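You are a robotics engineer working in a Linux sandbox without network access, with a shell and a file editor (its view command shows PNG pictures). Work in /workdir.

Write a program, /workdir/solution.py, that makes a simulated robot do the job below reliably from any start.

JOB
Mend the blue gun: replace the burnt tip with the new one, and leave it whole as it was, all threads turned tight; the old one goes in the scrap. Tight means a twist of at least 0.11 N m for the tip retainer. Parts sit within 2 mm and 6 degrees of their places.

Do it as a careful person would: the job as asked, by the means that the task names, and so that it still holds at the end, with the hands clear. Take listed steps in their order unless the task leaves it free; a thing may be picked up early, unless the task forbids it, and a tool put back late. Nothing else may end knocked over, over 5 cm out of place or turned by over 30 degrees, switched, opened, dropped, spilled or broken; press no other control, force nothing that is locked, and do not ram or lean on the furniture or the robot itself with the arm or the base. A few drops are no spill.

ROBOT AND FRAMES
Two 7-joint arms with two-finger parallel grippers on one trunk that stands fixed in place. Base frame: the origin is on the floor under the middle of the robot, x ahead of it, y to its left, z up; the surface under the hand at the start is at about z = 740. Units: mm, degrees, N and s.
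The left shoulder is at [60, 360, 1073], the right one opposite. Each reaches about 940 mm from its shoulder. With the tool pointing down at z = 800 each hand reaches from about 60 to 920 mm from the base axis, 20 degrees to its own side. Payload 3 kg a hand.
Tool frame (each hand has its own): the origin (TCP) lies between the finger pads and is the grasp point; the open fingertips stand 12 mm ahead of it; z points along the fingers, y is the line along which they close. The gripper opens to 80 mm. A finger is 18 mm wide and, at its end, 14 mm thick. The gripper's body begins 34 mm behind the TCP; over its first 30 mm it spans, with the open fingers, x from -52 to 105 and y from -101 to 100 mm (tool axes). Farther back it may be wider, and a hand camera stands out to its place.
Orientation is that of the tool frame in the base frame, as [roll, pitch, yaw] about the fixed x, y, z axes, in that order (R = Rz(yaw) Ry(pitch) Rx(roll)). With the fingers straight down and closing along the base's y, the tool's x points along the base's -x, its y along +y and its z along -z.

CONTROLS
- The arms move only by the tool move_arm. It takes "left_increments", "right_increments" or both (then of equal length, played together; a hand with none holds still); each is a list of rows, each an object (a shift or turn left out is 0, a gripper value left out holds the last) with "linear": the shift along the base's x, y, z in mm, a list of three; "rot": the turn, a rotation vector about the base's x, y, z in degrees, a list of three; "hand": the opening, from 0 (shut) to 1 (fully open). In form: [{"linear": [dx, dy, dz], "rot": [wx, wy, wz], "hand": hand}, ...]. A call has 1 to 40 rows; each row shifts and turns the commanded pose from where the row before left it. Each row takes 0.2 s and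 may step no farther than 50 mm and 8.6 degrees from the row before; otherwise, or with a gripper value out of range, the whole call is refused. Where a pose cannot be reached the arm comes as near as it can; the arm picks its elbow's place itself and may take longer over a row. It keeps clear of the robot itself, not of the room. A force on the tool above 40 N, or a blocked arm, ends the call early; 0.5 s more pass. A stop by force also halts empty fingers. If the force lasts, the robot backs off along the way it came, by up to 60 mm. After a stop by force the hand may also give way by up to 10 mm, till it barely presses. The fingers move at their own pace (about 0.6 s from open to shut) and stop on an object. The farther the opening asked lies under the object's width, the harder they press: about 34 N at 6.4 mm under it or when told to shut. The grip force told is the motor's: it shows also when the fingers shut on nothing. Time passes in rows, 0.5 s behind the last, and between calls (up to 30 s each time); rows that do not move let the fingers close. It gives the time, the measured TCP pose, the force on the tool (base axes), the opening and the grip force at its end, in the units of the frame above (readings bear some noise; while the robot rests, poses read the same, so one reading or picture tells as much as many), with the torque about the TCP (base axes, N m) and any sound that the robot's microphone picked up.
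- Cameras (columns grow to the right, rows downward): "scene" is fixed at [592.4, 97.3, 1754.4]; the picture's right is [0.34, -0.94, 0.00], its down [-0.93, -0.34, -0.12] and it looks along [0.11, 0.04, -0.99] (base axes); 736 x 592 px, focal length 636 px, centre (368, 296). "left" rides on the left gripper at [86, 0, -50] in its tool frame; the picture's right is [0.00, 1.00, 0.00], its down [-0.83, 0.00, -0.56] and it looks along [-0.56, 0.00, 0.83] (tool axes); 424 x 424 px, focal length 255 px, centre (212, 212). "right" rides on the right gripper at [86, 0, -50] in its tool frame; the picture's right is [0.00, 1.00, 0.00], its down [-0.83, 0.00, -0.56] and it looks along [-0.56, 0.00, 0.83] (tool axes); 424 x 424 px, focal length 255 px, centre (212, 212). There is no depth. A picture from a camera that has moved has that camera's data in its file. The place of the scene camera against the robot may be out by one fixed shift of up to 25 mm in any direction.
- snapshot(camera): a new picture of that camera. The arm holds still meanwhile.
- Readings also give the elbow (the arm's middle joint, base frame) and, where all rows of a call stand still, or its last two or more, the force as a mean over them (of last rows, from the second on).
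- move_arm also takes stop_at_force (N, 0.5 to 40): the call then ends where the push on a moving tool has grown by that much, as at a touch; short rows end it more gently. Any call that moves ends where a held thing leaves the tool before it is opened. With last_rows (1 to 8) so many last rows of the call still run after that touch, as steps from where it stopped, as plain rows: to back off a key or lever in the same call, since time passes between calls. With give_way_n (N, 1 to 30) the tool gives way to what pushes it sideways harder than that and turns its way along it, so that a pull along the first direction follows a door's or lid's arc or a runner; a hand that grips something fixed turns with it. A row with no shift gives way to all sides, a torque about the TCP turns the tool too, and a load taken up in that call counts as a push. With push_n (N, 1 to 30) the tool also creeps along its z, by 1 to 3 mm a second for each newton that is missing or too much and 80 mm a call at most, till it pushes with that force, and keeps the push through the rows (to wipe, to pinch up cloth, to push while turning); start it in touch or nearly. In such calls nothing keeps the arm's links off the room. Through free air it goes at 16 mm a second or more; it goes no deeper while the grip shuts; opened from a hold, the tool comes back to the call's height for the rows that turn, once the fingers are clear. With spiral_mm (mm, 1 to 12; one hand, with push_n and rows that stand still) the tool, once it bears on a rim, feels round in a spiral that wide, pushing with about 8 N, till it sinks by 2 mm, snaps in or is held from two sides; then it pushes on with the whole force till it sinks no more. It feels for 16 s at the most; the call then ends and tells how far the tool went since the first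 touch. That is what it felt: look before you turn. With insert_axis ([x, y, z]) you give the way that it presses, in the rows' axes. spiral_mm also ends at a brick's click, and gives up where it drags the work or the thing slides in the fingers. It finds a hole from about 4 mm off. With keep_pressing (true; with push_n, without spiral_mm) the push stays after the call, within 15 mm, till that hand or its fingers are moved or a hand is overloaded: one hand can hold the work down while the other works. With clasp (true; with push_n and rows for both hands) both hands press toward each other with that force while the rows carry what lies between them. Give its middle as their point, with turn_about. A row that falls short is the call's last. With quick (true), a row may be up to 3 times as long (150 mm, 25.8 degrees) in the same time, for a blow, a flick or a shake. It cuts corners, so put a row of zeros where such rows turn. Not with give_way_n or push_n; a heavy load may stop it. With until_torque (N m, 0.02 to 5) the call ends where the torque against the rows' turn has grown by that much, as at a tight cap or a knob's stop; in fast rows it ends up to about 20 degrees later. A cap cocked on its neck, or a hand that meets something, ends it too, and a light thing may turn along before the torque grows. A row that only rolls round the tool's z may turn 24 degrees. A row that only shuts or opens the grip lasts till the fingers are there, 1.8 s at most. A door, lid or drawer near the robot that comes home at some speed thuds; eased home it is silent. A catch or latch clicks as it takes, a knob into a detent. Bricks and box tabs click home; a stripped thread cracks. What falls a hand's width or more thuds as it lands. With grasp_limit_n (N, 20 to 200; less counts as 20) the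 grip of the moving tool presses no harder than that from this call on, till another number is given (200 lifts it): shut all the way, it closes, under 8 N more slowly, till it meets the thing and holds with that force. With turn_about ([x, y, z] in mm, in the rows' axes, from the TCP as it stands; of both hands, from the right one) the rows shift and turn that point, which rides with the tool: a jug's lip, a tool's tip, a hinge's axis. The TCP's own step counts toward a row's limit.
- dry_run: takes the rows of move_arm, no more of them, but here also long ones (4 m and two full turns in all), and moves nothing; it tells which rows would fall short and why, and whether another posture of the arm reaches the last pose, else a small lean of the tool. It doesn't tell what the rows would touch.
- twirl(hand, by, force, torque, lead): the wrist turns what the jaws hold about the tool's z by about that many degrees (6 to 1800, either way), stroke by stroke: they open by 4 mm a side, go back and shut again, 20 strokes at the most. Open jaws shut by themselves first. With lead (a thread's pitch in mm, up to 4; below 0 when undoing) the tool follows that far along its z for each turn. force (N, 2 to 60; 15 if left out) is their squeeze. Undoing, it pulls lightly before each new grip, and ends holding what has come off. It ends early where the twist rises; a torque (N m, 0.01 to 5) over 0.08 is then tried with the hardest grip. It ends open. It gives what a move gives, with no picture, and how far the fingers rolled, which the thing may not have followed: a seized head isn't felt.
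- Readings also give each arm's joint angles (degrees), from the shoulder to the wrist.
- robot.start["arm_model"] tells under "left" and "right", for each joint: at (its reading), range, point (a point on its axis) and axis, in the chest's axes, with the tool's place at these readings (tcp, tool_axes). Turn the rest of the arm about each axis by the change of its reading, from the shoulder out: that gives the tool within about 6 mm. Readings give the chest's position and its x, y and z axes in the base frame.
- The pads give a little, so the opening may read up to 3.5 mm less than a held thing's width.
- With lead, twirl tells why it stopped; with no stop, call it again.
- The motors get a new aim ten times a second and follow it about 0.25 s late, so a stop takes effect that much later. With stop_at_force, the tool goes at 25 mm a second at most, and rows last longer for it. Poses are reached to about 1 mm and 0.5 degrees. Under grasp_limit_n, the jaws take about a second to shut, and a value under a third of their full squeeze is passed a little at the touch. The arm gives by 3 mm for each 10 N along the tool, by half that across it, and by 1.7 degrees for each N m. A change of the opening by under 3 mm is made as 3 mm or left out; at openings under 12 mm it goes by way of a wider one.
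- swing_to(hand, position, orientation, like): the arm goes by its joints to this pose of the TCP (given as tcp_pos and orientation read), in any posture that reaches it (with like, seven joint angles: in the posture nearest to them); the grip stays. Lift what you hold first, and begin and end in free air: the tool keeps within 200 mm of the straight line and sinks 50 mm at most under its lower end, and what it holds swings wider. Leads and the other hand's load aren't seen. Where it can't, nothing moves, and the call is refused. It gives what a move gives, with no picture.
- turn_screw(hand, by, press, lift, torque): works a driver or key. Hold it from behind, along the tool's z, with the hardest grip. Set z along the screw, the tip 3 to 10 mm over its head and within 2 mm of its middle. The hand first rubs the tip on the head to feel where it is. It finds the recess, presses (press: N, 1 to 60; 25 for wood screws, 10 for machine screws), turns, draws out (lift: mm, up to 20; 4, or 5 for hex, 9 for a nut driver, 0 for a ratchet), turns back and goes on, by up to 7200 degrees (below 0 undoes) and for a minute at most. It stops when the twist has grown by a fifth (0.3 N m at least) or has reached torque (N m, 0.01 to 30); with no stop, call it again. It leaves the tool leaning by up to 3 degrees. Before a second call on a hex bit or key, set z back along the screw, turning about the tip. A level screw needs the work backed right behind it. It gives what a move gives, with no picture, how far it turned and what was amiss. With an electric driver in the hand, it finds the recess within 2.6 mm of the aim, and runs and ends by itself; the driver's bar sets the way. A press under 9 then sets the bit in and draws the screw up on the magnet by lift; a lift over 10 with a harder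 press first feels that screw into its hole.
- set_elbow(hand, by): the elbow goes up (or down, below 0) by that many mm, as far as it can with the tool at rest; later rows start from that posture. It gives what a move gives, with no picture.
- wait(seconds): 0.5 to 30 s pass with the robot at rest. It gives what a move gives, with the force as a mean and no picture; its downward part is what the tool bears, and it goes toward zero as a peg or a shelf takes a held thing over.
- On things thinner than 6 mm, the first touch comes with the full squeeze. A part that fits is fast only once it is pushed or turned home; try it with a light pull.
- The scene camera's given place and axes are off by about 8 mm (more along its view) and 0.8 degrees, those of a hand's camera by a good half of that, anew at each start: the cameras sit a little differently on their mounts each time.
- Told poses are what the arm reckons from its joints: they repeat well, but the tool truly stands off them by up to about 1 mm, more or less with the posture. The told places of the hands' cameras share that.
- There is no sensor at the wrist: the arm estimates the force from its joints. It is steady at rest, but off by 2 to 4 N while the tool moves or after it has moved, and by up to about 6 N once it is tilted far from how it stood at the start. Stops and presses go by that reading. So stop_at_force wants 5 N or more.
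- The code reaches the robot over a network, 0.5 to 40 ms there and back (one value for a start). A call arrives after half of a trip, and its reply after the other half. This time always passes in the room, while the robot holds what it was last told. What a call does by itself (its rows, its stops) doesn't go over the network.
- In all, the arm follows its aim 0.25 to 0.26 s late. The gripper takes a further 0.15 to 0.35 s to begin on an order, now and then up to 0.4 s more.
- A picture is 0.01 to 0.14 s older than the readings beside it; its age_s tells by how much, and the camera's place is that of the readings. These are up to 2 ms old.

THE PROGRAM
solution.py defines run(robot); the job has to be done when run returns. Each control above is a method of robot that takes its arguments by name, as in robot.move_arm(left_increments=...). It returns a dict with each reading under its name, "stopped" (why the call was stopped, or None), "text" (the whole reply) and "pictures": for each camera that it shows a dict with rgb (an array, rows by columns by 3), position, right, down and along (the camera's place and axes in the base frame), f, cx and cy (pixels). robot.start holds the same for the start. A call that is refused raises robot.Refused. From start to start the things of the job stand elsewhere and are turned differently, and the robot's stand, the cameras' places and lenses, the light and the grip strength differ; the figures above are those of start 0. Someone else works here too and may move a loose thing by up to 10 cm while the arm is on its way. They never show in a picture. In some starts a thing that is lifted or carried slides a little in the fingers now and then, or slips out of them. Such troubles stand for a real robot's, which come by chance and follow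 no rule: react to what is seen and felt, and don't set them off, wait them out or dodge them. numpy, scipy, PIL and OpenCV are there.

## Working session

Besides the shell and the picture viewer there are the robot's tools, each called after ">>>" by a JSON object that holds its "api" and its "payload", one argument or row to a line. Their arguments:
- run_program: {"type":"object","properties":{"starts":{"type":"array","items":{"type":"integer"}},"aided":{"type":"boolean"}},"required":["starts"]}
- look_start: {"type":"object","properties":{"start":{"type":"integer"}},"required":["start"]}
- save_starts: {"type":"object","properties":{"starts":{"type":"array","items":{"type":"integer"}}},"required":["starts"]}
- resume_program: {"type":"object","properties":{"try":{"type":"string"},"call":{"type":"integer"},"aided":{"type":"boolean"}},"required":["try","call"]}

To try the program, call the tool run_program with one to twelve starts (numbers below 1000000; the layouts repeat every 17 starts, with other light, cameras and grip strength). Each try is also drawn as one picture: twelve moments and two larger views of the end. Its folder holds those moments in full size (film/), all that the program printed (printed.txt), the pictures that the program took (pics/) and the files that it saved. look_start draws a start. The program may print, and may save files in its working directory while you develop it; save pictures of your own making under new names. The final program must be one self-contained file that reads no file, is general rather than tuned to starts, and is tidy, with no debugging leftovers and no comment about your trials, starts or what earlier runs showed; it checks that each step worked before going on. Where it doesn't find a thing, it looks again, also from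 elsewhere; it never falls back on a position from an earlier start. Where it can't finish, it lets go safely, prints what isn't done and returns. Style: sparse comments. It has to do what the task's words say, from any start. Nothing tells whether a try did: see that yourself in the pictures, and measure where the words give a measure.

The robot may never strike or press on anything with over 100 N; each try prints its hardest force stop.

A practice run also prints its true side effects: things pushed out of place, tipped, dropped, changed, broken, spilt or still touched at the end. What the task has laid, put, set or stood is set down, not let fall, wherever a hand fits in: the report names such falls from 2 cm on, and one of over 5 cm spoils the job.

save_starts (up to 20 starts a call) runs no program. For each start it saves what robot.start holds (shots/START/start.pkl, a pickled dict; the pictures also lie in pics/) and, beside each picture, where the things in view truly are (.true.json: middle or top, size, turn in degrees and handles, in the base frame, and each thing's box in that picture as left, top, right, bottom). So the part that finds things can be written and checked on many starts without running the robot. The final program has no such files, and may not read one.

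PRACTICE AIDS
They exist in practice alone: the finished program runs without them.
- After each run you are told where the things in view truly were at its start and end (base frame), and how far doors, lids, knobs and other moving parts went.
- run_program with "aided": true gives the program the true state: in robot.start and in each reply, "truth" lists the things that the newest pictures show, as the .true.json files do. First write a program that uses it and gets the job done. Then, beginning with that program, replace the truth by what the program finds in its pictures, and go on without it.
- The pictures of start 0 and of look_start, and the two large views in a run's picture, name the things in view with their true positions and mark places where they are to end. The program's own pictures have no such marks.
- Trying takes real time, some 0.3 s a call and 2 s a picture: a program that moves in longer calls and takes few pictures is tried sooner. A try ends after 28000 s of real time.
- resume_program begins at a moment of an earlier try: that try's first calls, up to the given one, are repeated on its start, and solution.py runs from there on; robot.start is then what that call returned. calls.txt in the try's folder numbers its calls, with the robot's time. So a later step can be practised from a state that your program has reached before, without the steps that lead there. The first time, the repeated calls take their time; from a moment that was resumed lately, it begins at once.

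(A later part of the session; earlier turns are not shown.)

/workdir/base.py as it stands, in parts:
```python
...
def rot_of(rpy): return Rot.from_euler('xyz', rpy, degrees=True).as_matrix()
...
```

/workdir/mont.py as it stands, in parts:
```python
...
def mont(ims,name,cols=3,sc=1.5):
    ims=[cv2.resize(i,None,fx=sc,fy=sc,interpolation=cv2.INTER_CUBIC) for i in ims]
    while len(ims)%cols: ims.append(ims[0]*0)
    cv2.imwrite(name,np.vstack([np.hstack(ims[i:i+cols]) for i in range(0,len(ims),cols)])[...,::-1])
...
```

View /workdir/pics/m.png

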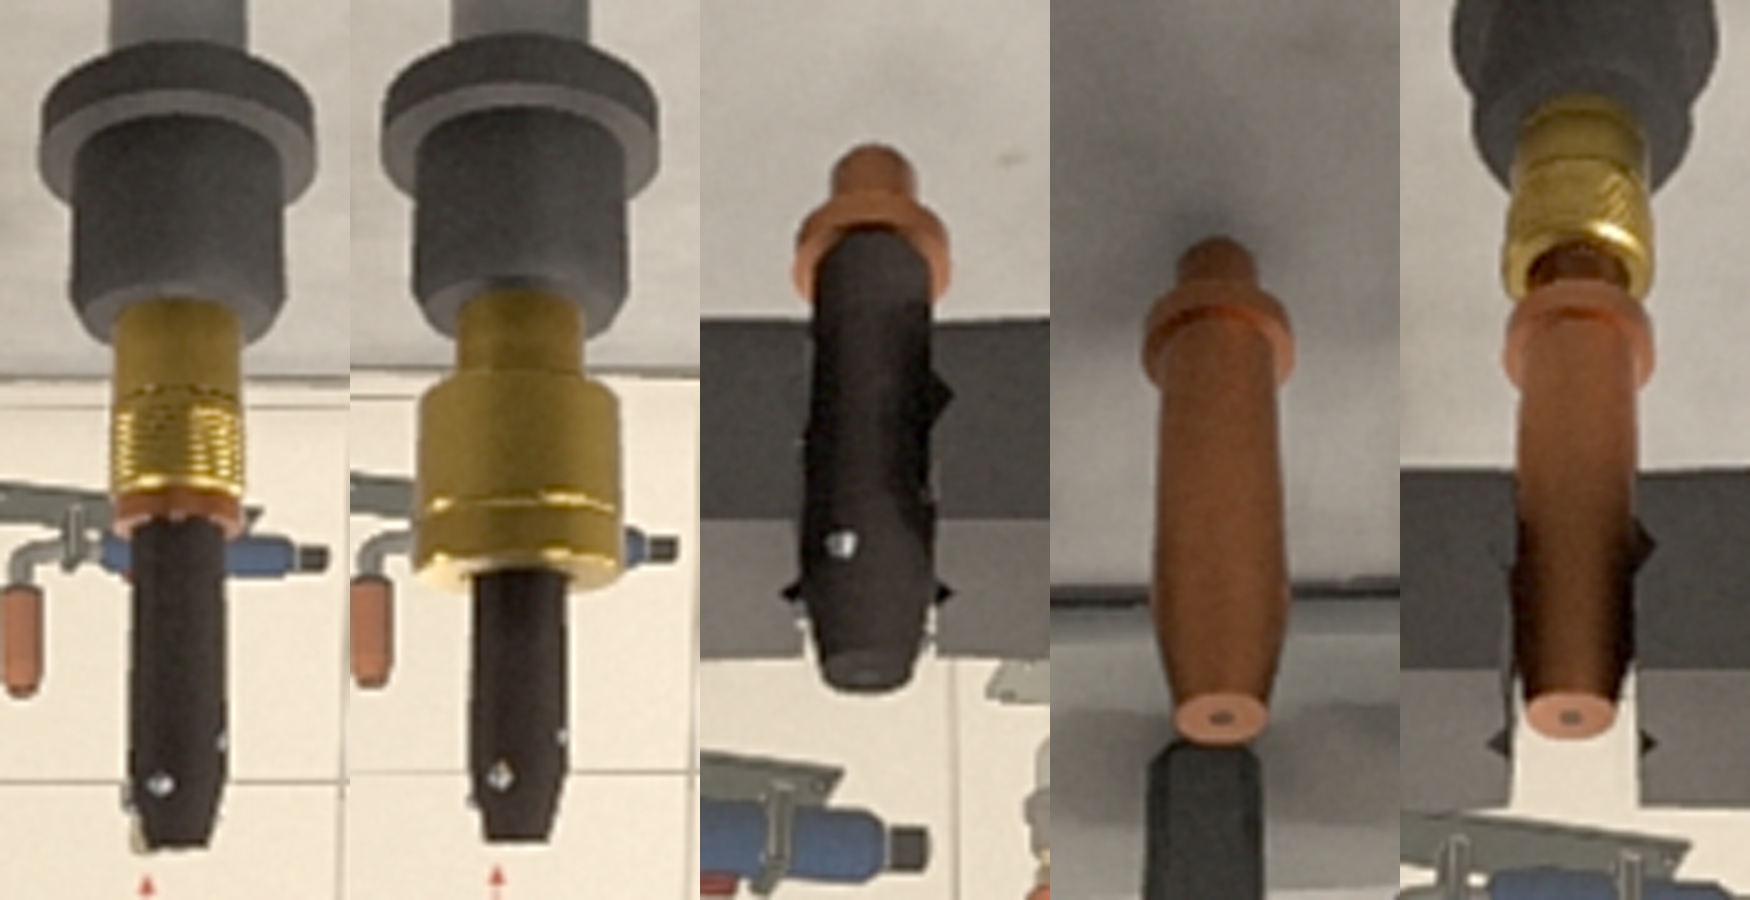

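```bash
cd /workdir; cat > ov.py <<'E'
import pickle,cv2,numpy as np,itertools
from base import *
def proj(c,P):
    q=(np.atleast_2d(P)-c['position'])@np.array([c['right'],c['down'],c['along']]).T
    return q[:,:2]/q[:,2:]*c['f']+[c['cx'],c['cy']],q[:,2]
BOX=[((-22,22),(-101,101),(-64,-34)),((-33,33),(-101,101),(-100,-64)),((-52,-30),(-20,20),(-100,-55)),((68,105),(-18,18),(-70,-34)),((-45,45),(-88,88),(-150,-100))]
ims=[]
for s,side,roi in [(3,'right',(60,0,440,420)),(4,'right',(300,0,680,420)),(8,'right',(0,0,380,420)),(14,'left',(280,0,660,420)),(12,'right',(50,80,430,500)),(1,'left',(240,0,620,420))]:
    d=pickle.load(open(f'shots/{s}/start.pkl','rb')); c=d['pictures']['scene']
    k=1.7
    im=cv2.resize(c['rgb'],None,fx=k,fy=k,interpolation=cv2.INTER_CUBIC)
    p=np.array(d[side+'_tcp_pos']);R=rot_of(d[side+'_orientation'])
    for b in BOX:
        V=np.array(list(itertools.product(*b)),float); uv,_=proj(c,p+V@R.T)
        for i,j in itertools.combinations(range(8),2):
            if bin(i^j).count('1')==1: cv2.line(im,tuple((uv[i]*k).astype(int)),tuple((uv[j]*k).astype(int)),(255,0,0),1)
    uv,_=proj(c,p+R@[0,0,12]); cv2.circle(im,tuple((uv[0]*k).astype(int)),3,(0,255,0),-1)
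    m=d['arm_model'][side]; W=np.array(m['point'][4])+[0,0,1073]; ax=np.array(m['axis'][5])
    for C,r in [(W,55),(W+ax*50,55),(W-ax*50,55),(p+R@[0,0,-200],52)]:
        uv,z=proj(c,C); cv2.circle(im,tuple((uv[0]*k).astype(int)),int(r/z[0]*c['f']*k),(0,0,255),1)
    x0,y0,x1,y1=[int(v*k) for v in roi]; ims.append(im[y0:y0+714,x0:x0+640])
cv2.imwrite('pics/m.png',np.vstack([np.hstack(ims[:3]),np.hstack(ims[3:])])[...,::-1])
E
python3 ov.py
```

```text
(no output)
```

View /workdir/pics/m.png

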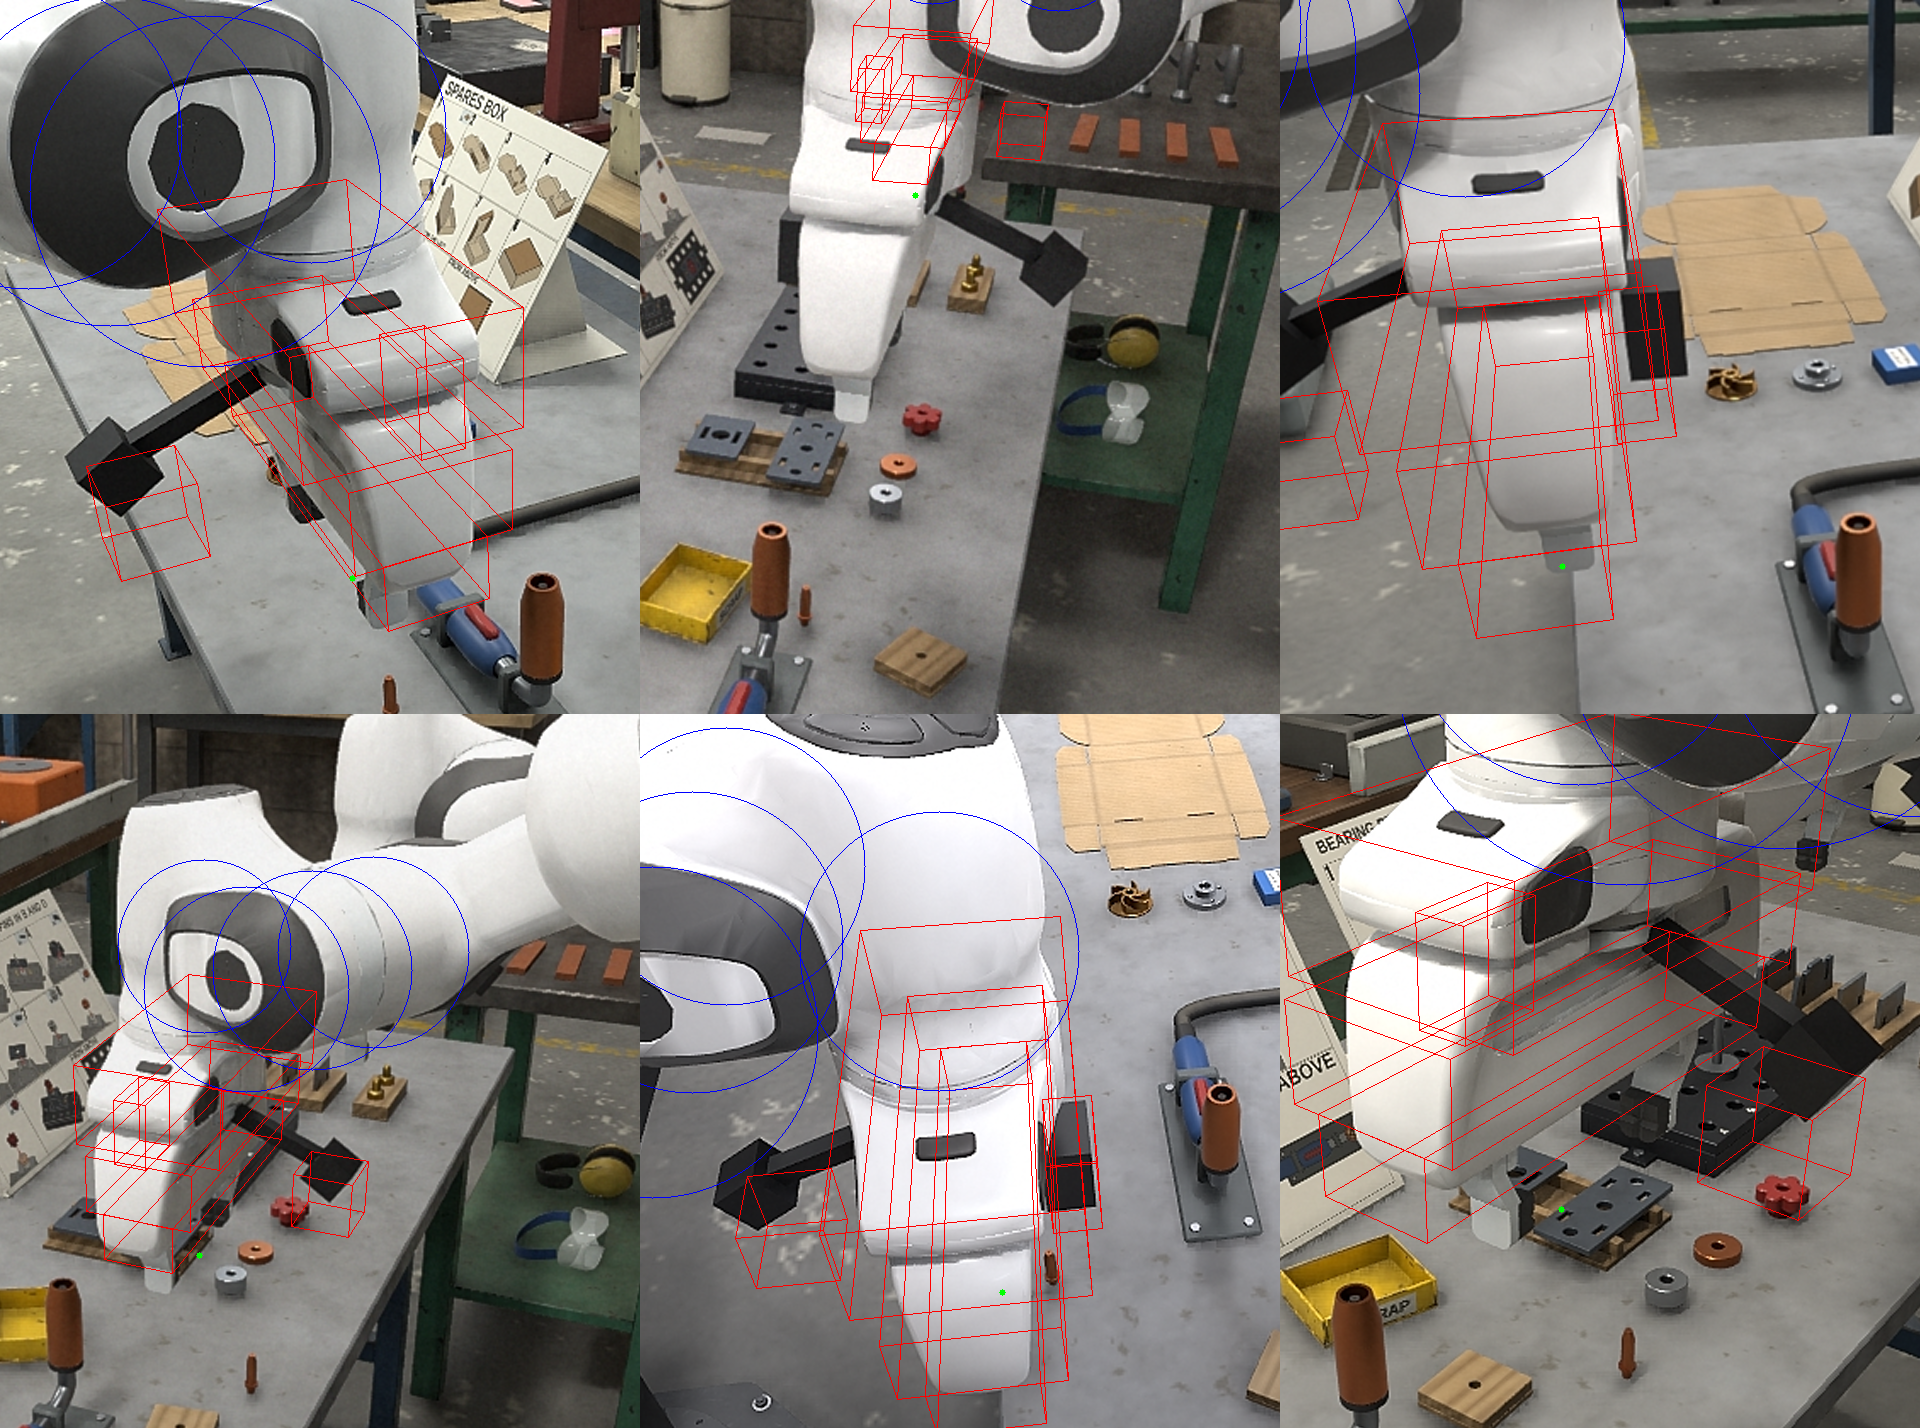

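```bash
cd /workdir && ls && cat base.py && cat mont.py && cat e7.py && nproc && free -g
```

```text
ba.py
base.py
e1.py
e2.py
e3.py
e4.py
e5.py
e6.py
e7.py
mont.py
ov.py
pics
runs
shots
solution.py
start0
survey.py
import numpy as np, cv2, pickle
from scipy.spatial.transform import Rotation as Rot

def rot_of(rpy): return Rot.from_euler('xyz', rpy, degrees=True).as_matrix()
def Rz(a): return Rot.from_euler('z', a, degrees=True).as_matrix()
def Ry(a): return Rot.from_euler('y', a, degrees=True).as_matrix()
DOWN = np.diag([-1., 1., -1.])
def pose(yaw=0, tilt=0): return Rz(yaw) @ Ry(-tilt) @ DOWN
LOG=[]; LAST=[None]
class Arm:
    def __init__(s, robot, side):
        s.robot, s.side = robot, side
        s.take(robot.start)
    def take(s, r):
        s.r = r
        s.p = np.array(r[s.side+'_tcp_pos'], float)
        s.R = rot_of(r[s.side+'_orientation'])
        s.f = np.array(r[s.side+'_wrist_force'], float)
        s.t = np.array(r[s.side+'_torque'], float)
        s.w = r[s.side+'_opening']
        return r
    def show(s, tag=''):
        r=s.r
        print(tag, 't',r['clock'],'p',s.p,'o',r[s.side+'_orientation'],'f',s.f,'tq',s.t,'w',s.w,'g',r[s.side+'_gripper_force'],'J7',r[s.side+'_joint angles'][6])
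        extra=[l for l in r['text'].split('\n') if not l.startswith(('left_','right_','chest','clock','left joints','right joints','hardest press','stops so far'))]
        if extra: print('    ',extra)
    def rows(s, rows, **k):
        return s.take(s.robot.move_arm(**{s.side+'_increments': rows}, **k))
    def go(s, p=None, R=None, step=35, hand=None, rest=0, **k):
        d = np.zeros(3) if p is None else np.array(p, float)-s.p
        w = np.zeros(3) if R is None else Rot.from_matrix(R @ s.R.T).as_rotvec(degrees=True)
        n = int(max(1, np.ceil(np.linalg.norm(d)/step), np.ceil(np.linalg.norm(w)/8)))
        row = {'linear': list(map(float,d/n)), 'rot': list(map(float,w/n))}
        if hand is not None: row['hand']=hand
        rows=[row]*n+[{}]*rest
        for i in range(0,len(rows),40):
            r=s.rows(rows[i:i+40], **k)
            if r['stopped']: break
        return r
    def grip(s, mm, **k):
        return s.rows([{'hand': mm/80}]+[{}]*2, **k)
    def snap(s, name=None):
        r=s.robot.snapshot(camera=s.side); LAST[0]=r
        pic=dict(r['pictures'][s.side]); pic['p']=s.p; pic['R']=s.R; pic['w']=s.w; pic['name']=name; pic['truth']=r.get('truth')
        LOG.append(pic); pickle.dump(LOG,open('log.pkl','wb'))
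        return pic
import sys,pickle,cv2,numpy as np
def mont(ims,name,cols=3,sc=1.5):
    ims=[cv2.resize(i,None,fx=sc,fy=sc,interpolation=cv2.INTER_CUBIC) for i in ims]
    while len(ims)%cols: ims.append(ims[0]*0)
    cv2.imwrite(name,np.vstack([np.hstack(ims[i:i+cols]) for i in range(0,len(ims),cols)])[...,::-1])
if __name__=='__main__':
    L=pickle.load(open(sys.argv[1]+'/log.pkl','rb'))
    idx=eval(sys.argv[2]) if len(sys.argv)>2 else range(len(L))
    sc=float(sys.argv[3]) if len(sys.argv)>3 else 1.0
    cols=int(sys.argv[4]) if len(sys.argv)>4 else 4
    ims=[]
    for i in idx:
        im=L[i]['rgb'].copy(); cv2.putText(im,f"{i} {L[i].get('name') or ''}",(3,14),0,0.45,(255,255,0),1); ims.append(im)
    mont(ims,'pics/m.png',cols,sc)
def find(truths,name):
    for tr in truths:
        for t in tr or []:
            if t['name']==name: return np.array(t.get('centre',t.get('top')))
def both(robot,A,goals):
    n=max(int(np.ceil(np.linalg.norm(goals[k]-A[k].p)/45)) for k in A)
    r=robot.move_arm(**{k+'_increments':[{'linear':list((goals[k]-A[k].p)/n)}]*n+[{}] for k in A})
    for a in A.values(): a.take(r)
def run(robot):
    A={k:Arm(robot,k) for k in ('left','right')}
    Z=np.array([0,0,1.])
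    tr=[robot.start['truth']]
    G=find(tr,'gas nozzle')*[1,1,0]
    both(robot,A,{'left':G+[-130,130,1040],'right':G+[-130,-210,1040]})
    for a in A.values(): tr.append(a.snap('survey')['truth'])
    T=find(tr,'new tip')*[1,1,0]
    sh={'left':np.array([60,360,0]),'right':np.array([60,-360,0])}
    g=min(A,key=lambda k:np.linalg.norm(G-sh[k])); t=min(A,key=lambda k:np.linalg.norm(T-sh[k]))
    rest={'left':np.array([480,430,1050.]),'right':np.array([480,-480,1050.])}
    goals=dict(rest); goals[g]=G+Z*1000
    both(robot,A,goals)
    a=A[g]; a.go(G+Z*935,pose(0),rest=1); a.snap('noz'); a.go(G+Z*935,pose(-70 if g=='left' else 70),rest=1); a.snap('noz'); a.go(G+Z*1000,pose(0))
    goals=dict(rest); goals[t]=T+Z*1000
    both(robot,A,goals)
    a=A[t]; a.go(T+Z*900,pose(0),rest=1); a.snap('tip')
    if np.linalg.norm((G-T)[:2])>125 or abs(G[0]-T[0])>80 and T[0]<G[0]:
        a.go(T+Z*815,pose(0),rest=1,hand=0.4); a.snap('tip')
    print(robot.snapshot(camera='scene')['truth'][0])
2
               total        used        free      shared  buff/cache   available
Mem:               3           0           3           0           0           3
Swap:              0           0           0
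```

```bash
cd /workdir && cat ba.py && cat ov.py && cat survey.py && ls runs && python3 -c "import cv2, scipy, numpy; print(cv2.__version__, scipy.__version__, numpy.__version__)"
```

```text
import pickle,cv2,numpy as np,itertools
from scipy.optimize import least_squares
from scipy.spatial.transform import Rotation as Rot
L=pickle.load(open('runs/004_start0/log.pkl','rb'))
sift=cv2.SIFT_create(contrastThreshold=0.02)
F=[]
for l in L:
    g=cv2.cvtColor(cv2.resize(l['rgb'],None,fx=2,fy=2,interpolation=cv2.INTER_CUBIC),cv2.COLOR_RGB2GRAY)
    m=np.full(g.shape,255,np.uint8); m[570:,:250]=0; m[570:,590:]=0
    k,d=sift.detectAndCompute(g,m)
    F.append(((np.array([q.pt for q in k])-0.25+0.5)/2,d))
def cam(l,x):
    A=np.array([l['right'],l['down'],l['along']]).T
    return l['position']+l['R']@x[:3], A@Rot.from_rotvec(x[3:6],degrees=True).as_matrix()
M=[]
for i,j in itertools.combinations(range(len(L)),2):
    ms=cv2.BFMatcher().knnMatch(F[i][1],F[j][1],k=2)
    ms=[a for a,b in ms if a.distance<0.7*b.distance]
    if len(ms)>3: M.append((i,j,F[i][0][[m.queryIdx for m in ms]],F[j][0][[m.trainIdx for m in ms]]))
def res(x):
    out=[]
    for i,j,a,b in M:
        ci,Ai=cam(L[i],x); cj,Aj=cam(L[j],x)
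        u=np.c_[(a-212)/254.8,np.ones(len(a))]@Ai.T; v=np.c_[(b-212)/254.8,np.ones(len(a))]@Aj.T
        u/=np.linalg.norm(u,axis=1)[:,None]; v/=np.linalg.norm(v,axis=1)[:,None]
        t=cj-ci; t/=np.linalg.norm(t)
        n=np.cross(t,u); n2=np.cross(t,v)
        out.append((n*v).sum(1)/np.sqrt((n**2).sum(1)+(n2**2).sum(1))*254.8)
    return np.concatenate(out)
r=least_squares(res,np.zeros(6),loss='cauchy',f_scale=1.0); r=least_squares(res,r.x,loss='cauchy',f_scale=0.3)
print(r.x.round(2),len(r.fun),np.median(abs(r.fun)), np.sqrt(np.diag(np.linalg.inv(r.jac.T@r.jac)))*0.3)
c=np.array([84.9,0.3,-50.4])+r.x[:3]
A=np.array([[0,1,0],[-.8271,0,-.5621],[-.5621,0,.8271]]).T@Rot.from_rotvec(r.x[3:],degrees=True).as_matrix()
def bp(X,Y,ax,val):
    u=290+(X+.5)/7; v=280+(Y+.5)/7
    d=A@np.array([(u-212)/254.8,(v-212)/254.8,1]); return (c+d*(val-c[ax])/d[ax]).round(1)
for n,X,Y,xx in [('A',185,95,9),('B',362,95,9),('C',520,372,9),('D',303,372,9),('E',210,562,-9),('F',378,570,-9),('G',458,92,9),('H',632,377,9),('I',662,377,9),('J',492,380,9),('J2',938,755,9),('I2',938,570,9),('F2',708,945,-9),('g1',215,160,9),('g2',262,195,9),('g3',248,245,9),('E2',170,430,-9)]:
    print(n,bp(X,Y,0,xx), bp(X,Y,1,40.05))
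import pickle,cv2,numpy as np,itertools
from base import *
def proj(c,P):
    q=(np.atleast_2d(P)-c['position'])@np.array([c['right'],c['down'],c['along']]).T
    return q[:,:2]/q[:,2:]*c['f']+[c['cx'],c['cy']],q[:,2]
BOX=[((-22,22),(-101,101),(-64,-34)),((-33,33),(-101,101),(-100,-64)),((-52,-30),(-20,20),(-100,-55)),((68,105),(-18,18),(-70,-34)),((-45,45),(-88,88),(-150,-100))]
ims=[]
for s,side,roi in [(3,'right',(60,0,440,420)),(4,'right',(300,0,680,420)),(8,'right',(0,0,380,420)),(14,'left',(280,0,660,420)),(12,'right',(50,80,430,500)),(1,'left',(240,0,620,420))]:
    d=pickle.load(open(f'shots/{s}/start.pkl','rb')); c=d['pictures']['scene']
    k=1.7
    im=cv2.resize(c['rgb'],None,fx=k,fy=k,interpolation=cv2.INTER_CUBIC)
    p=np.array(d[side+'_tcp_pos']);R=rot_of(d[side+'_orientation'])
    for b in BOX:
        V=np.array(list(itertools.product(*b)),float); uv,_=proj(c,p+V@R.T)
        for i,j in itertools.combinations(range(8),2):
            if bin(i^j).count('1')==1: cv2.line(im,tuple((uv[i]*k).astype(int)),tuple((uv[j]*k).astype(int)),(255,0,0),1)
    uv,_=proj(c,p+R@[0,0,12]); cv2.circle(im,tuple((uv[0]*k).astype(int)),3,(0,255,0),-1)
    m=d['arm_model'][side]; W=np.array(m['point'][4])+[0,0,1073]; ax=np.array(m['axis'][5])
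    for C,r in [(W,55),(W+ax*50,55),(W-ax*50,55),(p+R@[0,0,-200],52)]:
        uv,z=proj(c,C); cv2.circle(im,tuple((uv[0]*k).astype(int)),int(r/z[0]*c['f']*k),(0,0,255),1)
    x0,y0,x1,y1=[int(v*k) for v in roi]; ims.append(im[y0:y0+714,x0:x0+640])
cv2.imwrite('pics/m.png',np.vstack([np.hstack(ims[:3]),np.hstack(ims[3:])])[...,::-1])
import json,pickle,numpy as np,cv2,glob
for s in range(17):
    d=pickle.load(open(f'shots/{s}/start.pkl','rb'))
    th={}
    for c in ['scene','left','right']:
        for t in json.load(open(f'shots/{s}/pics/000_{c}.true.json'))['things']: th[t['name']]=t
    print(s,'L',d['left_tcp_pos'],'R',d['right_tcp_pos'],'cam',d['pictures']['scene']['position'],d['pictures']['scene']['f'],d['pictures']['left']['f'],d['pictures']['right']['f'])
    for n in ['new tip','tip retainer','gas nozzle','burnt tip','scrap','tip holder']:
        t=th.get(n)
        if t: print('   ',n,t.get('centre',t.get('top')),t['size'],t['yaw'],t.get('tilt'),t.get('foot_top_z'))
    print('    others',[(n,t['centre'][:2]) for n,t in th.items() if n not in ['new tip','tip retainer','gas nozzle','burnt tip','scrap','tip holder']])
ims=[pickle.load(open(f'shots/{s}/start.pkl','rb'))['pictures']['scene']['rgb'] for s in range(17)]
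for k in range(3):
    a=[cv2.resize(i,(736,592)) for i in ims[6*k:6*k+6]]
    while len(a)<6:a.append(a[0]*0)
    cv2.imwrite(f'pics/scenes{k}.png',np.vstack([np.hstack(a[:3]),np.hstack(a[3:])])[...,::-1])
002_start1
003_start0
004_start0
005_start0
006_start0
007_start0
008_start0
009_start0
010_start0
011_start102
011_start103
011_start104
011_start105
011_start106
011_start107
011_start109
011_start110
011_start112
011_start114
011_start115
011_start117
4.12.0 1.16.1 2.3.5
```

```bash
cd /workdir && python3 - <<'E'
import pickle,cv2,numpy as np
from mont import mont
S=[102,103,104,105,106,107,109,110,112,114,115,117]
for k in range(2):
    ims=[]
    for s in S[6*k:6*k+6]:
        L=pickle.load(open(f'runs/011_start{s}/log.pkl','rb'))
        for l in L[:2]:
            im=l['rgb'].copy(); cv2.putText(im,f"{s} {l['name']}",(3,14),0,0.45,(255,255,0),1); ims.append(im)
    mont(ims,f'pics/sv{k}.png',4,1.1)
E
python3 survey.py | head -150
```

```text
0 L [586.5, 358.6, 1121.9] R [528.3, -172.3, 1073.5] cam [ 592.4   97.3 1754.4] 636.3 254.8 254.8
    new tip [644.0, 131.0, 761.0] [13.0, 13.0, 43.0] -109.0 0 [740.0, 783.0]
    tip retainer [730.0, 90.0, 856.0] [22.0, 22.0, 19.0] -90.0 0 [847.0, 866.0]
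    gas nozzle [730.0, 90.0, 856.0] [32.0, 32.0, 76.0] -90.0 0 [818.0, 894.0]
    burnt tip [730.0, 90.0, 869.0] [13.0, 13.0, 43.0] -90.0 0 [848.0, 891.0]
    scrap [871.0, -23.0, 744.0] [90.0, 70.0] -80.0 None None
    tip holder [710.0, -26.0, 747.0] [60.0, 60.0, 15.0] -79.0 0 [740.0, 755.0]
    others [('turned boss', [680.0, -200.0]), ('copper clamp pad', [680.0, -280.0]), ('red star knob', [670.0, -370.0]), ('foot plate', [777.0, -255.0]), ('bronze impeller', [700.0, 570.0]), ('plate rest', [825.0, -255.0])]
1 L [482.3, 201.5, 1130.4] R [601.9, -174.8, 1113.7] cam [ 221.2  565.6 1400.5] 813.3 254.8 254.8
    new tip [652.0, -103.0, 761.0] [13.0, 13.0, 43.0] 128.0 0 [740.0, 783.0]
    gas nozzle [730.0, 90.0, 856.0] [32.0, 32.0, 76.0] -90.0 0 [818.0, 894.0]
    scrap [875.0, -53.0, 744.0] [90.0, 70.0] -110.0 None None
    tip holder [725.0, -15.0, 747.0] [60.0, 60.0, 15.0] -89.0 0 [740.0, 755.0]
    others [('turned boss', [680.0, -200.0]), ('copper clamp pad', [680.0, -280.0]), ('foot plate', [777.0, -255.0]), ('red star knob', [670.0, -370.0]), ('plate rest', [825.0, -255.0])]
2 L [617.4, 181.7, 1166.0] R [486.5, -257.3, 1088.1] cam [ 622.   -30.4 1801.1] 610.1 254.8 254.8
    new tip [643.0, -163.0, 761.0] [13.0, 13.0, 43.0] -146.0 0 [740.0, 783.0]
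    tip retainer [780.0, -60.0, 856.0] [22.0, 22.0, 19.0] -90.0 0 [847.0, 866.0]
    gas nozzle [780.0, -60.0, 856.0] [32.0, 32.0, 76.0] -90.0 0 [818.0, 894.0]
    burnt tip [780.0, -60.0, 869.0] [13.0, 13.0, 43.0] -90.0 0 [848.0, 891.0]
    scrap [882.0, -156.0, 744.0] [90.0, 70.0] -107.0 None None
    tip holder [728.0, -137.0, 747.0] [60.0, 60.0, 15.0] -55.0 0 [740.0, 755.0]
    others [('turned boss', [730.0, -350.0])]
3 L [605.5, 248.7, 1066.3] R [532.2, -164.5, 1084.2] cam [ 379.4 -615.6 1408.4] 710.4 254.8 254.8
    new tip [640.0, 70.0, 761.0] [13.0, 13.0, 43.0] -18.0 0 [740.0, 783.0]
    gas nozzle [730.0, -10.0, 856.0] [32.0, 32.0, 76.0] -90.0 0 [818.0, 894.0]
    scrap [833.0, -112.0, 744.0] [90.0, 70.0] -102.0 None None
    tip holder [652.0, -111.0, 747.0] [60.0, 60.0, 15.0] -94.0 0 [740.0, 755.0]
    others [('turned boss', [680.0, -300.0]), ('bronze impeller', [700.0, 470.0]), ('copper clamp pad', [680.0, -380.0]), ('steel coupling hub', [790.0, 470.0]), ('foot plate', [777.0, -355.0])]
4 L [625.6, 305.0, 1173.1] R [665.5, -163.6, 1133.8] cam [ 514.3 1004.3 1543. ] 813.3 254.8 254.8
    new tip [715.0, 11.0, 761.0] [13.0, 13.0, 43.0] -28.0 0 [740.0, 783.0]
    gas nozzle [730.0, 90.0, 856.0] [32.0, 32.0, 76.0] -90.0 0 [818.0, 894.0]
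    burnt tip [730.0, 90.0, 869.0] [13.0, 13.0, 43.0] -90.0 0 [848.0, 891.0]
    scrap [823.0, 11.0, 744.0] [90.0, 70.0] -99.0 None None
    tip holder [603.0, 42.0, 747.0] [60.0, 60.0, 15.0] -114.0 0 [740.0, 755.0]
    others [('turned boss', [680.0, -200.0]), ('foot plate', [777.0, -255.0]), ('copper clamp pad', [680.0, -280.0]), ('plate rest', [825.0, -255.0]), ('red star knob', [670.0, -370.0]), ('top plate', [873.0, -255.0])]
5 L [557.3, 136.2, 1091.8] R [518.8, -373.9, 1099.8] cam [ 429.6 -164.7 2117.7] 813.3 254.8 254.8
    new tip [683.0, -113.0, 761.0] [13.0, 13.0, 43.0] 113.0 0 [740.0, 783.0]
    gas nozzle [730.0, -210.0, 856.0] [32.0, 32.0, 76.0] -90.0 0 [818.0, 894.0]
    burnt tip [730.0, -210.0, 869.0] [13.0, 13.0, 43.0] -90.0 0 [848.0, 891.0]
    scrap [841.0, -228.0, 744.0] [90.0, 70.0] -61.0 None None
    tip holder [709.0, -393.0, 747.0] [60.0, 60.0, 15.0] -74.0 0 [740.0, 755.0]
    others [('bronze impeller', [700.0, 270.0]), ('turned boss', [680.0, -500.0]), ('steel coupling hub', [790.0, 270.0]), ('copper clamp pad', [680.0, -580.0])]
6 L [516.3, 191.9, 1091.9] R [460.8, -243.2, 1119.9] cam [ 437.3 -896.9 1670.9] 813.3 254.8 254.8
    new tip [620.0, 32.0, 761.0] [13.0, 13.0, 43.0] -161.0 0 [740.0, 783.0]
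    gas nozzle [730.0, -10.0, 856.0] [32.0, 32.0, 76.0] -90.0 0 [818.0, 894.0]
    scrap [869.0, -152.0, 744.0] [90.0, 70.0] -101.0 None None
    tip holder [633.0, -158.0, 747.0] [60.0, 60.0, 15.0] -75.0 0 [740.0, 755.0]
    others [('turned boss', [680.0, -300.0])]
7 L [524.1, 227.4, 1170.3] R [513.8, -215.3, 1068.9] cam [ 534.  -447.3 1610. ] 758.7 254.8 254.8
    new tip [664.0, -6.0, 761.0] [13.0, 13.0, 43.0] -158.0 0 [740.0, 783.0]
    gas nozzle [730.0, 90.0, 856.0] [32.0, 32.0, 76.0] -90.0 0 [818.0, 894.0]
    burnt tip [730.0, 90.0, 869.0] [13.0, 13.0, 43.0] -90.0 0 [848.0, 891.0]
    scrap [861.0, -109.0, 744.0] [90.0, 70.0] -104.0 None None
    others [('turned boss', [680.0, -200.0]), ('copper clamp pad', [680.0, -280.0]), ('red star knob', [670.0, -370.0]), ('foot plate', [777.0, -255.0])]
8 L [592.7, 339.1, 1170.7] R [561.5, -125.8, 1092.0] cam [ 600.8 -571.1 1387.8] 738.6 254.8 254.8
    new tip [788.0, -58.0, 761.0] [13.0, 13.0, 43.0] -114.0 0 [740.0, 783.0]
    gas nozzle [730.0, 90.0, 856.0] [32.0, 32.0, 76.0] -90.0 0 [818.0, 894.0]
    scrap [885.0, 124.0, 744.0] [90.0, 70.0] -108.0 None None
    tip holder [708.0, -8.0, 747.0] [60.0, 60.0, 15.0] -73.0 0 [740.0, 755.0]
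    others [('turned boss', [680.0, -200.0]), ('copper clamp pad', [680.0, -280.0]), ('foot plate', [777.0, -255.0]), ('red star knob', [670.0, -370.0])]
9 L [522.6, 163.4, 1091.0] R [627.0, -221.8, 1098.7] cam [ 543.1   -2.  1756.9] 671.9 254.8 254.8
    new tip [652.0, -39.0, 761.0] [13.0, 13.0, 43.0] -21.0 0 [740.0, 783.0]
    tip retainer [730.0, -10.0, 856.0] [22.0, 22.0, 19.0] -90.0 0 [847.0, 866.0]
    gas nozzle [730.0, -10.0, 856.0] [32.0, 32.0, 76.0] -90.0 0 [818.0, 894.0]
    burnt tip [730.0, -10.0, 869.0] [13.0, 13.0, 43.0] -90.0 0 [848.0, 891.0]
    scrap [886.0, -143.0, 744.0] [90.0, 70.0] -105.0 None None
    tip holder [685.0, -191.0, 747.0] [60.0, 60.0, 15.0] -121.0 0 [740.0, 755.0]
    others [('turned boss', [680.0, -300.0]), ('copper clamp pad', [680.0, -380.0]), ('foot plate', [777.0, -355.0]), ('red star knob', [670.0, -470.0]), ('plate rest', [825.0, -355.0]), ('top plate', [873.0, -355.0]), ('scrap tray', [886.0, -143.0])]
10 L [588.7, 247.4, 1127.0] R [633.4, -243.8, 1076.3] cam [ 567.9   89.  1707.2] 698.0 254.8 254.8
    new tip [807.0, -149.0, 761.0] [13.0, 13.0, 43.0] -44.0 0 [740.0, 783.0]
    tip retainer [730.0, 90.0, 856.0] [22.0, 22.0, 19.0] -90.0 0 [847.0, 866.0]
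    gas nozzle [730.0, 90.0, 856.0] [32.0, 32.0, 76.0] -90.0 0 [818.0, 894.0]
    burnt tip [730.0, 90.0, 869.0] [13.0, 13.0, 43.0] -90.0 0 [848.0, 891.0]
    scrap [849.0, 25.0, 744.0] [90.0, 70.0] -83.0 None None
    tip holder [661.0, -1.0, 747.0] [60.0, 60.0, 15.0] -67.0 0 [740.0, 755.0]
    others [('turned boss', [680.0, -200.0]), ('copper clamp pad', [680.0, -280.0]), ('foot plate', [777.0, -255.0]), ('red star knob', [670.0, -370.0]), ('plate rest', [825.0, -255.0]), ('top plate', [873.0, -255.0])]
11 L [539.3, 220.2, 1152.8] R [587.5, -193.9, 1163.6] cam [ 472.5 -656.1 1398.1] 724.4 254.8 254.8
    new tip [659.0, -90.0, 761.0] [13.0, 13.0, 43.0] -149.0 0 [740.0, 783.0]
    gas nozzle [730.0, -10.0, 856.0] [32.0, 32.0, 76.0] -90.0 0 [818.0, 894.0]
    scrap [858.0, 17.0, 744.0] [90.0, 70.0] 96.0 None None
    others [('turned boss', [680.0, -300.0])]
12 L [529.9, 135.0, 1135.0] R [566.8, -400.2, 1097.2] cam [ 612.5 -743.5 1549.9] 664.1 254.8 254.8
    new tip [579.0, -163.0, 761.0] [13.0, 13.0, 43.0] 41.0 0 [740.0, 783.0]
    gas nozzle [730.0, -110.0, 856.0] [32.0, 32.0, 76.0] -90.0 0 [818.0, 894.0]
    scrap [908.0, -210.0, 744.0] [90.0, 70.0] -83.0 None None
    tip holder [763.0, -285.0, 747.0] [60.0, 60.0, 15.0] -121.0 0 [740.0, 755.0]
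    others [('turned boss', [680.0, -400.0]), ('copper clamp pad', [680.0, -480.0]), ('red star knob', [670.0, -570.0]), ('foot plate', [777.0, -455.0]), ('plate rest', [825.0, -455.0])]
13 L [571.6, 287.0, 1077.4] R [609.0, -234.3, 1097.8] cam [ 539.7  466.8 1602.8] 770.0 254.8 254.8
    new tip [796.0, -157.0, 761.0] [13.0, 13.0, 43.0] -123.0 0 [740.0, 783.0]
    gas nozzle [730.0, 90.0, 856.0] [32.0, 32.0, 76.0] -90.0 0 [818.0, 894.0]
    burnt tip [730.0, 90.0, 869.0] [13.0, 13.0, 43.0] -90.0 0 [848.0, 891.0]
    scrap [837.0, -8.0, 744.0] [90.0, 70.0] -56.0 None None
    tip holder [696.0, -66.0, 747.0] [60.0, 60.0, 15.0] -106.0 0 [740.0, 755.0]
    others [('turned boss', [680.0, -200.0]), ('copper clamp pad', [680.0, -280.0]), ('red star knob', [670.0, -370.0]), ('foot plate', [777.0, -255.0]), ('plate rest', [825.0, -255.0]), ('top plate', [873.0, -255.0])]
14 L [541.8, 116.3, 1067.7] R [534.8, -306.3, 1067.5] cam [ 256.6  865.3 1515.1] 813.3 254.8 254.8
    new tip [596.0, -179.0, 761.0] [13.0, 13.0, 43.0] 55.0 0 [740.0, 783.0]
    gas nozzle [730.0, -60.0, 856.0] [32.0, 32.0, 76.0] -90.0 0 [818.0, 894.0]
    scrap [836.0, -188.0, 744.0] [90.0, 70.0] -63.0 None None
    tip holder [630.0, -84.0, 747.0] [60.0, 60.0, 15.0] -81.0 0 [740.0, 755.0]
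    others [('turned boss', [680.0, -350.0]), ('copper clamp pad', [680.0, -430.0]), ('red star knob', [670.0, -520.0]), ('foot plate', [777.0, -405.0]), ('plate rest', [825.0, -405.0])]
15 L [471.8, 244.1, 1166.5] R [610.7, -208.3, 1147.9] cam [ 493.4  428.7 1631.5] 806.2 254.8 254.8
    new tip [810.0, -205.0, 761.0] [13.0, 13.0, 43.0] 141.0 0 [740.0, 783.0]
    gas nozzle [730.0, 40.0, 856.0] [32.0, 32.0, 76.0] -90.0 0 [818.0, 894.0]
    burnt tip [730.0, 40.0, 869.0] [13.0, 13.0, 43.0] -90.0 0 [848.0, 891.0]
    scrap [879.0, -24.0, 744.0] [90.0, 70.0] -85.0 None None
    tip holder [625.0, -107.0, 747.0] [60.0, 60.0, 15.0] -62.0 0 [740.0, 755.0]
    others [('turned boss', [680.0, -250.0]), ('copper clamp pad', [680.0, -330.0]), ('foot plate', [777.0, -305.0]), ('red star knob', [670.0, -420.0])]
16 L [476.9, 205.0, 1074.1] R [551.1, -221.5, 1161.5] cam [ 276.6  659.4 1814.2] 813.3 254.8 254.8
    new tip [759.0, -66.0, 761.0] [13.0, 13.0, 43.0] 67.0 0 [740.0, 783.0]
    gas nozzle [730.0, 90.0, 856.0] [32.0, 32.0, 76.0] -90.0 0 [818.0, 894.0]
    scrap [830.0, -14.0, 744.0] [90.0, 70.0] 80.0 None None
    tip holder [663.0, 15.0, 747.0] [60.0, 60.0, 15.0] -109.0 0 [740.0, 755.0]
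    others [('turned boss', [680.0, -200.0]), ('copper clamp pad', [680.0, -280.0]), ('red star knob', [670.0, -370.0])]
```

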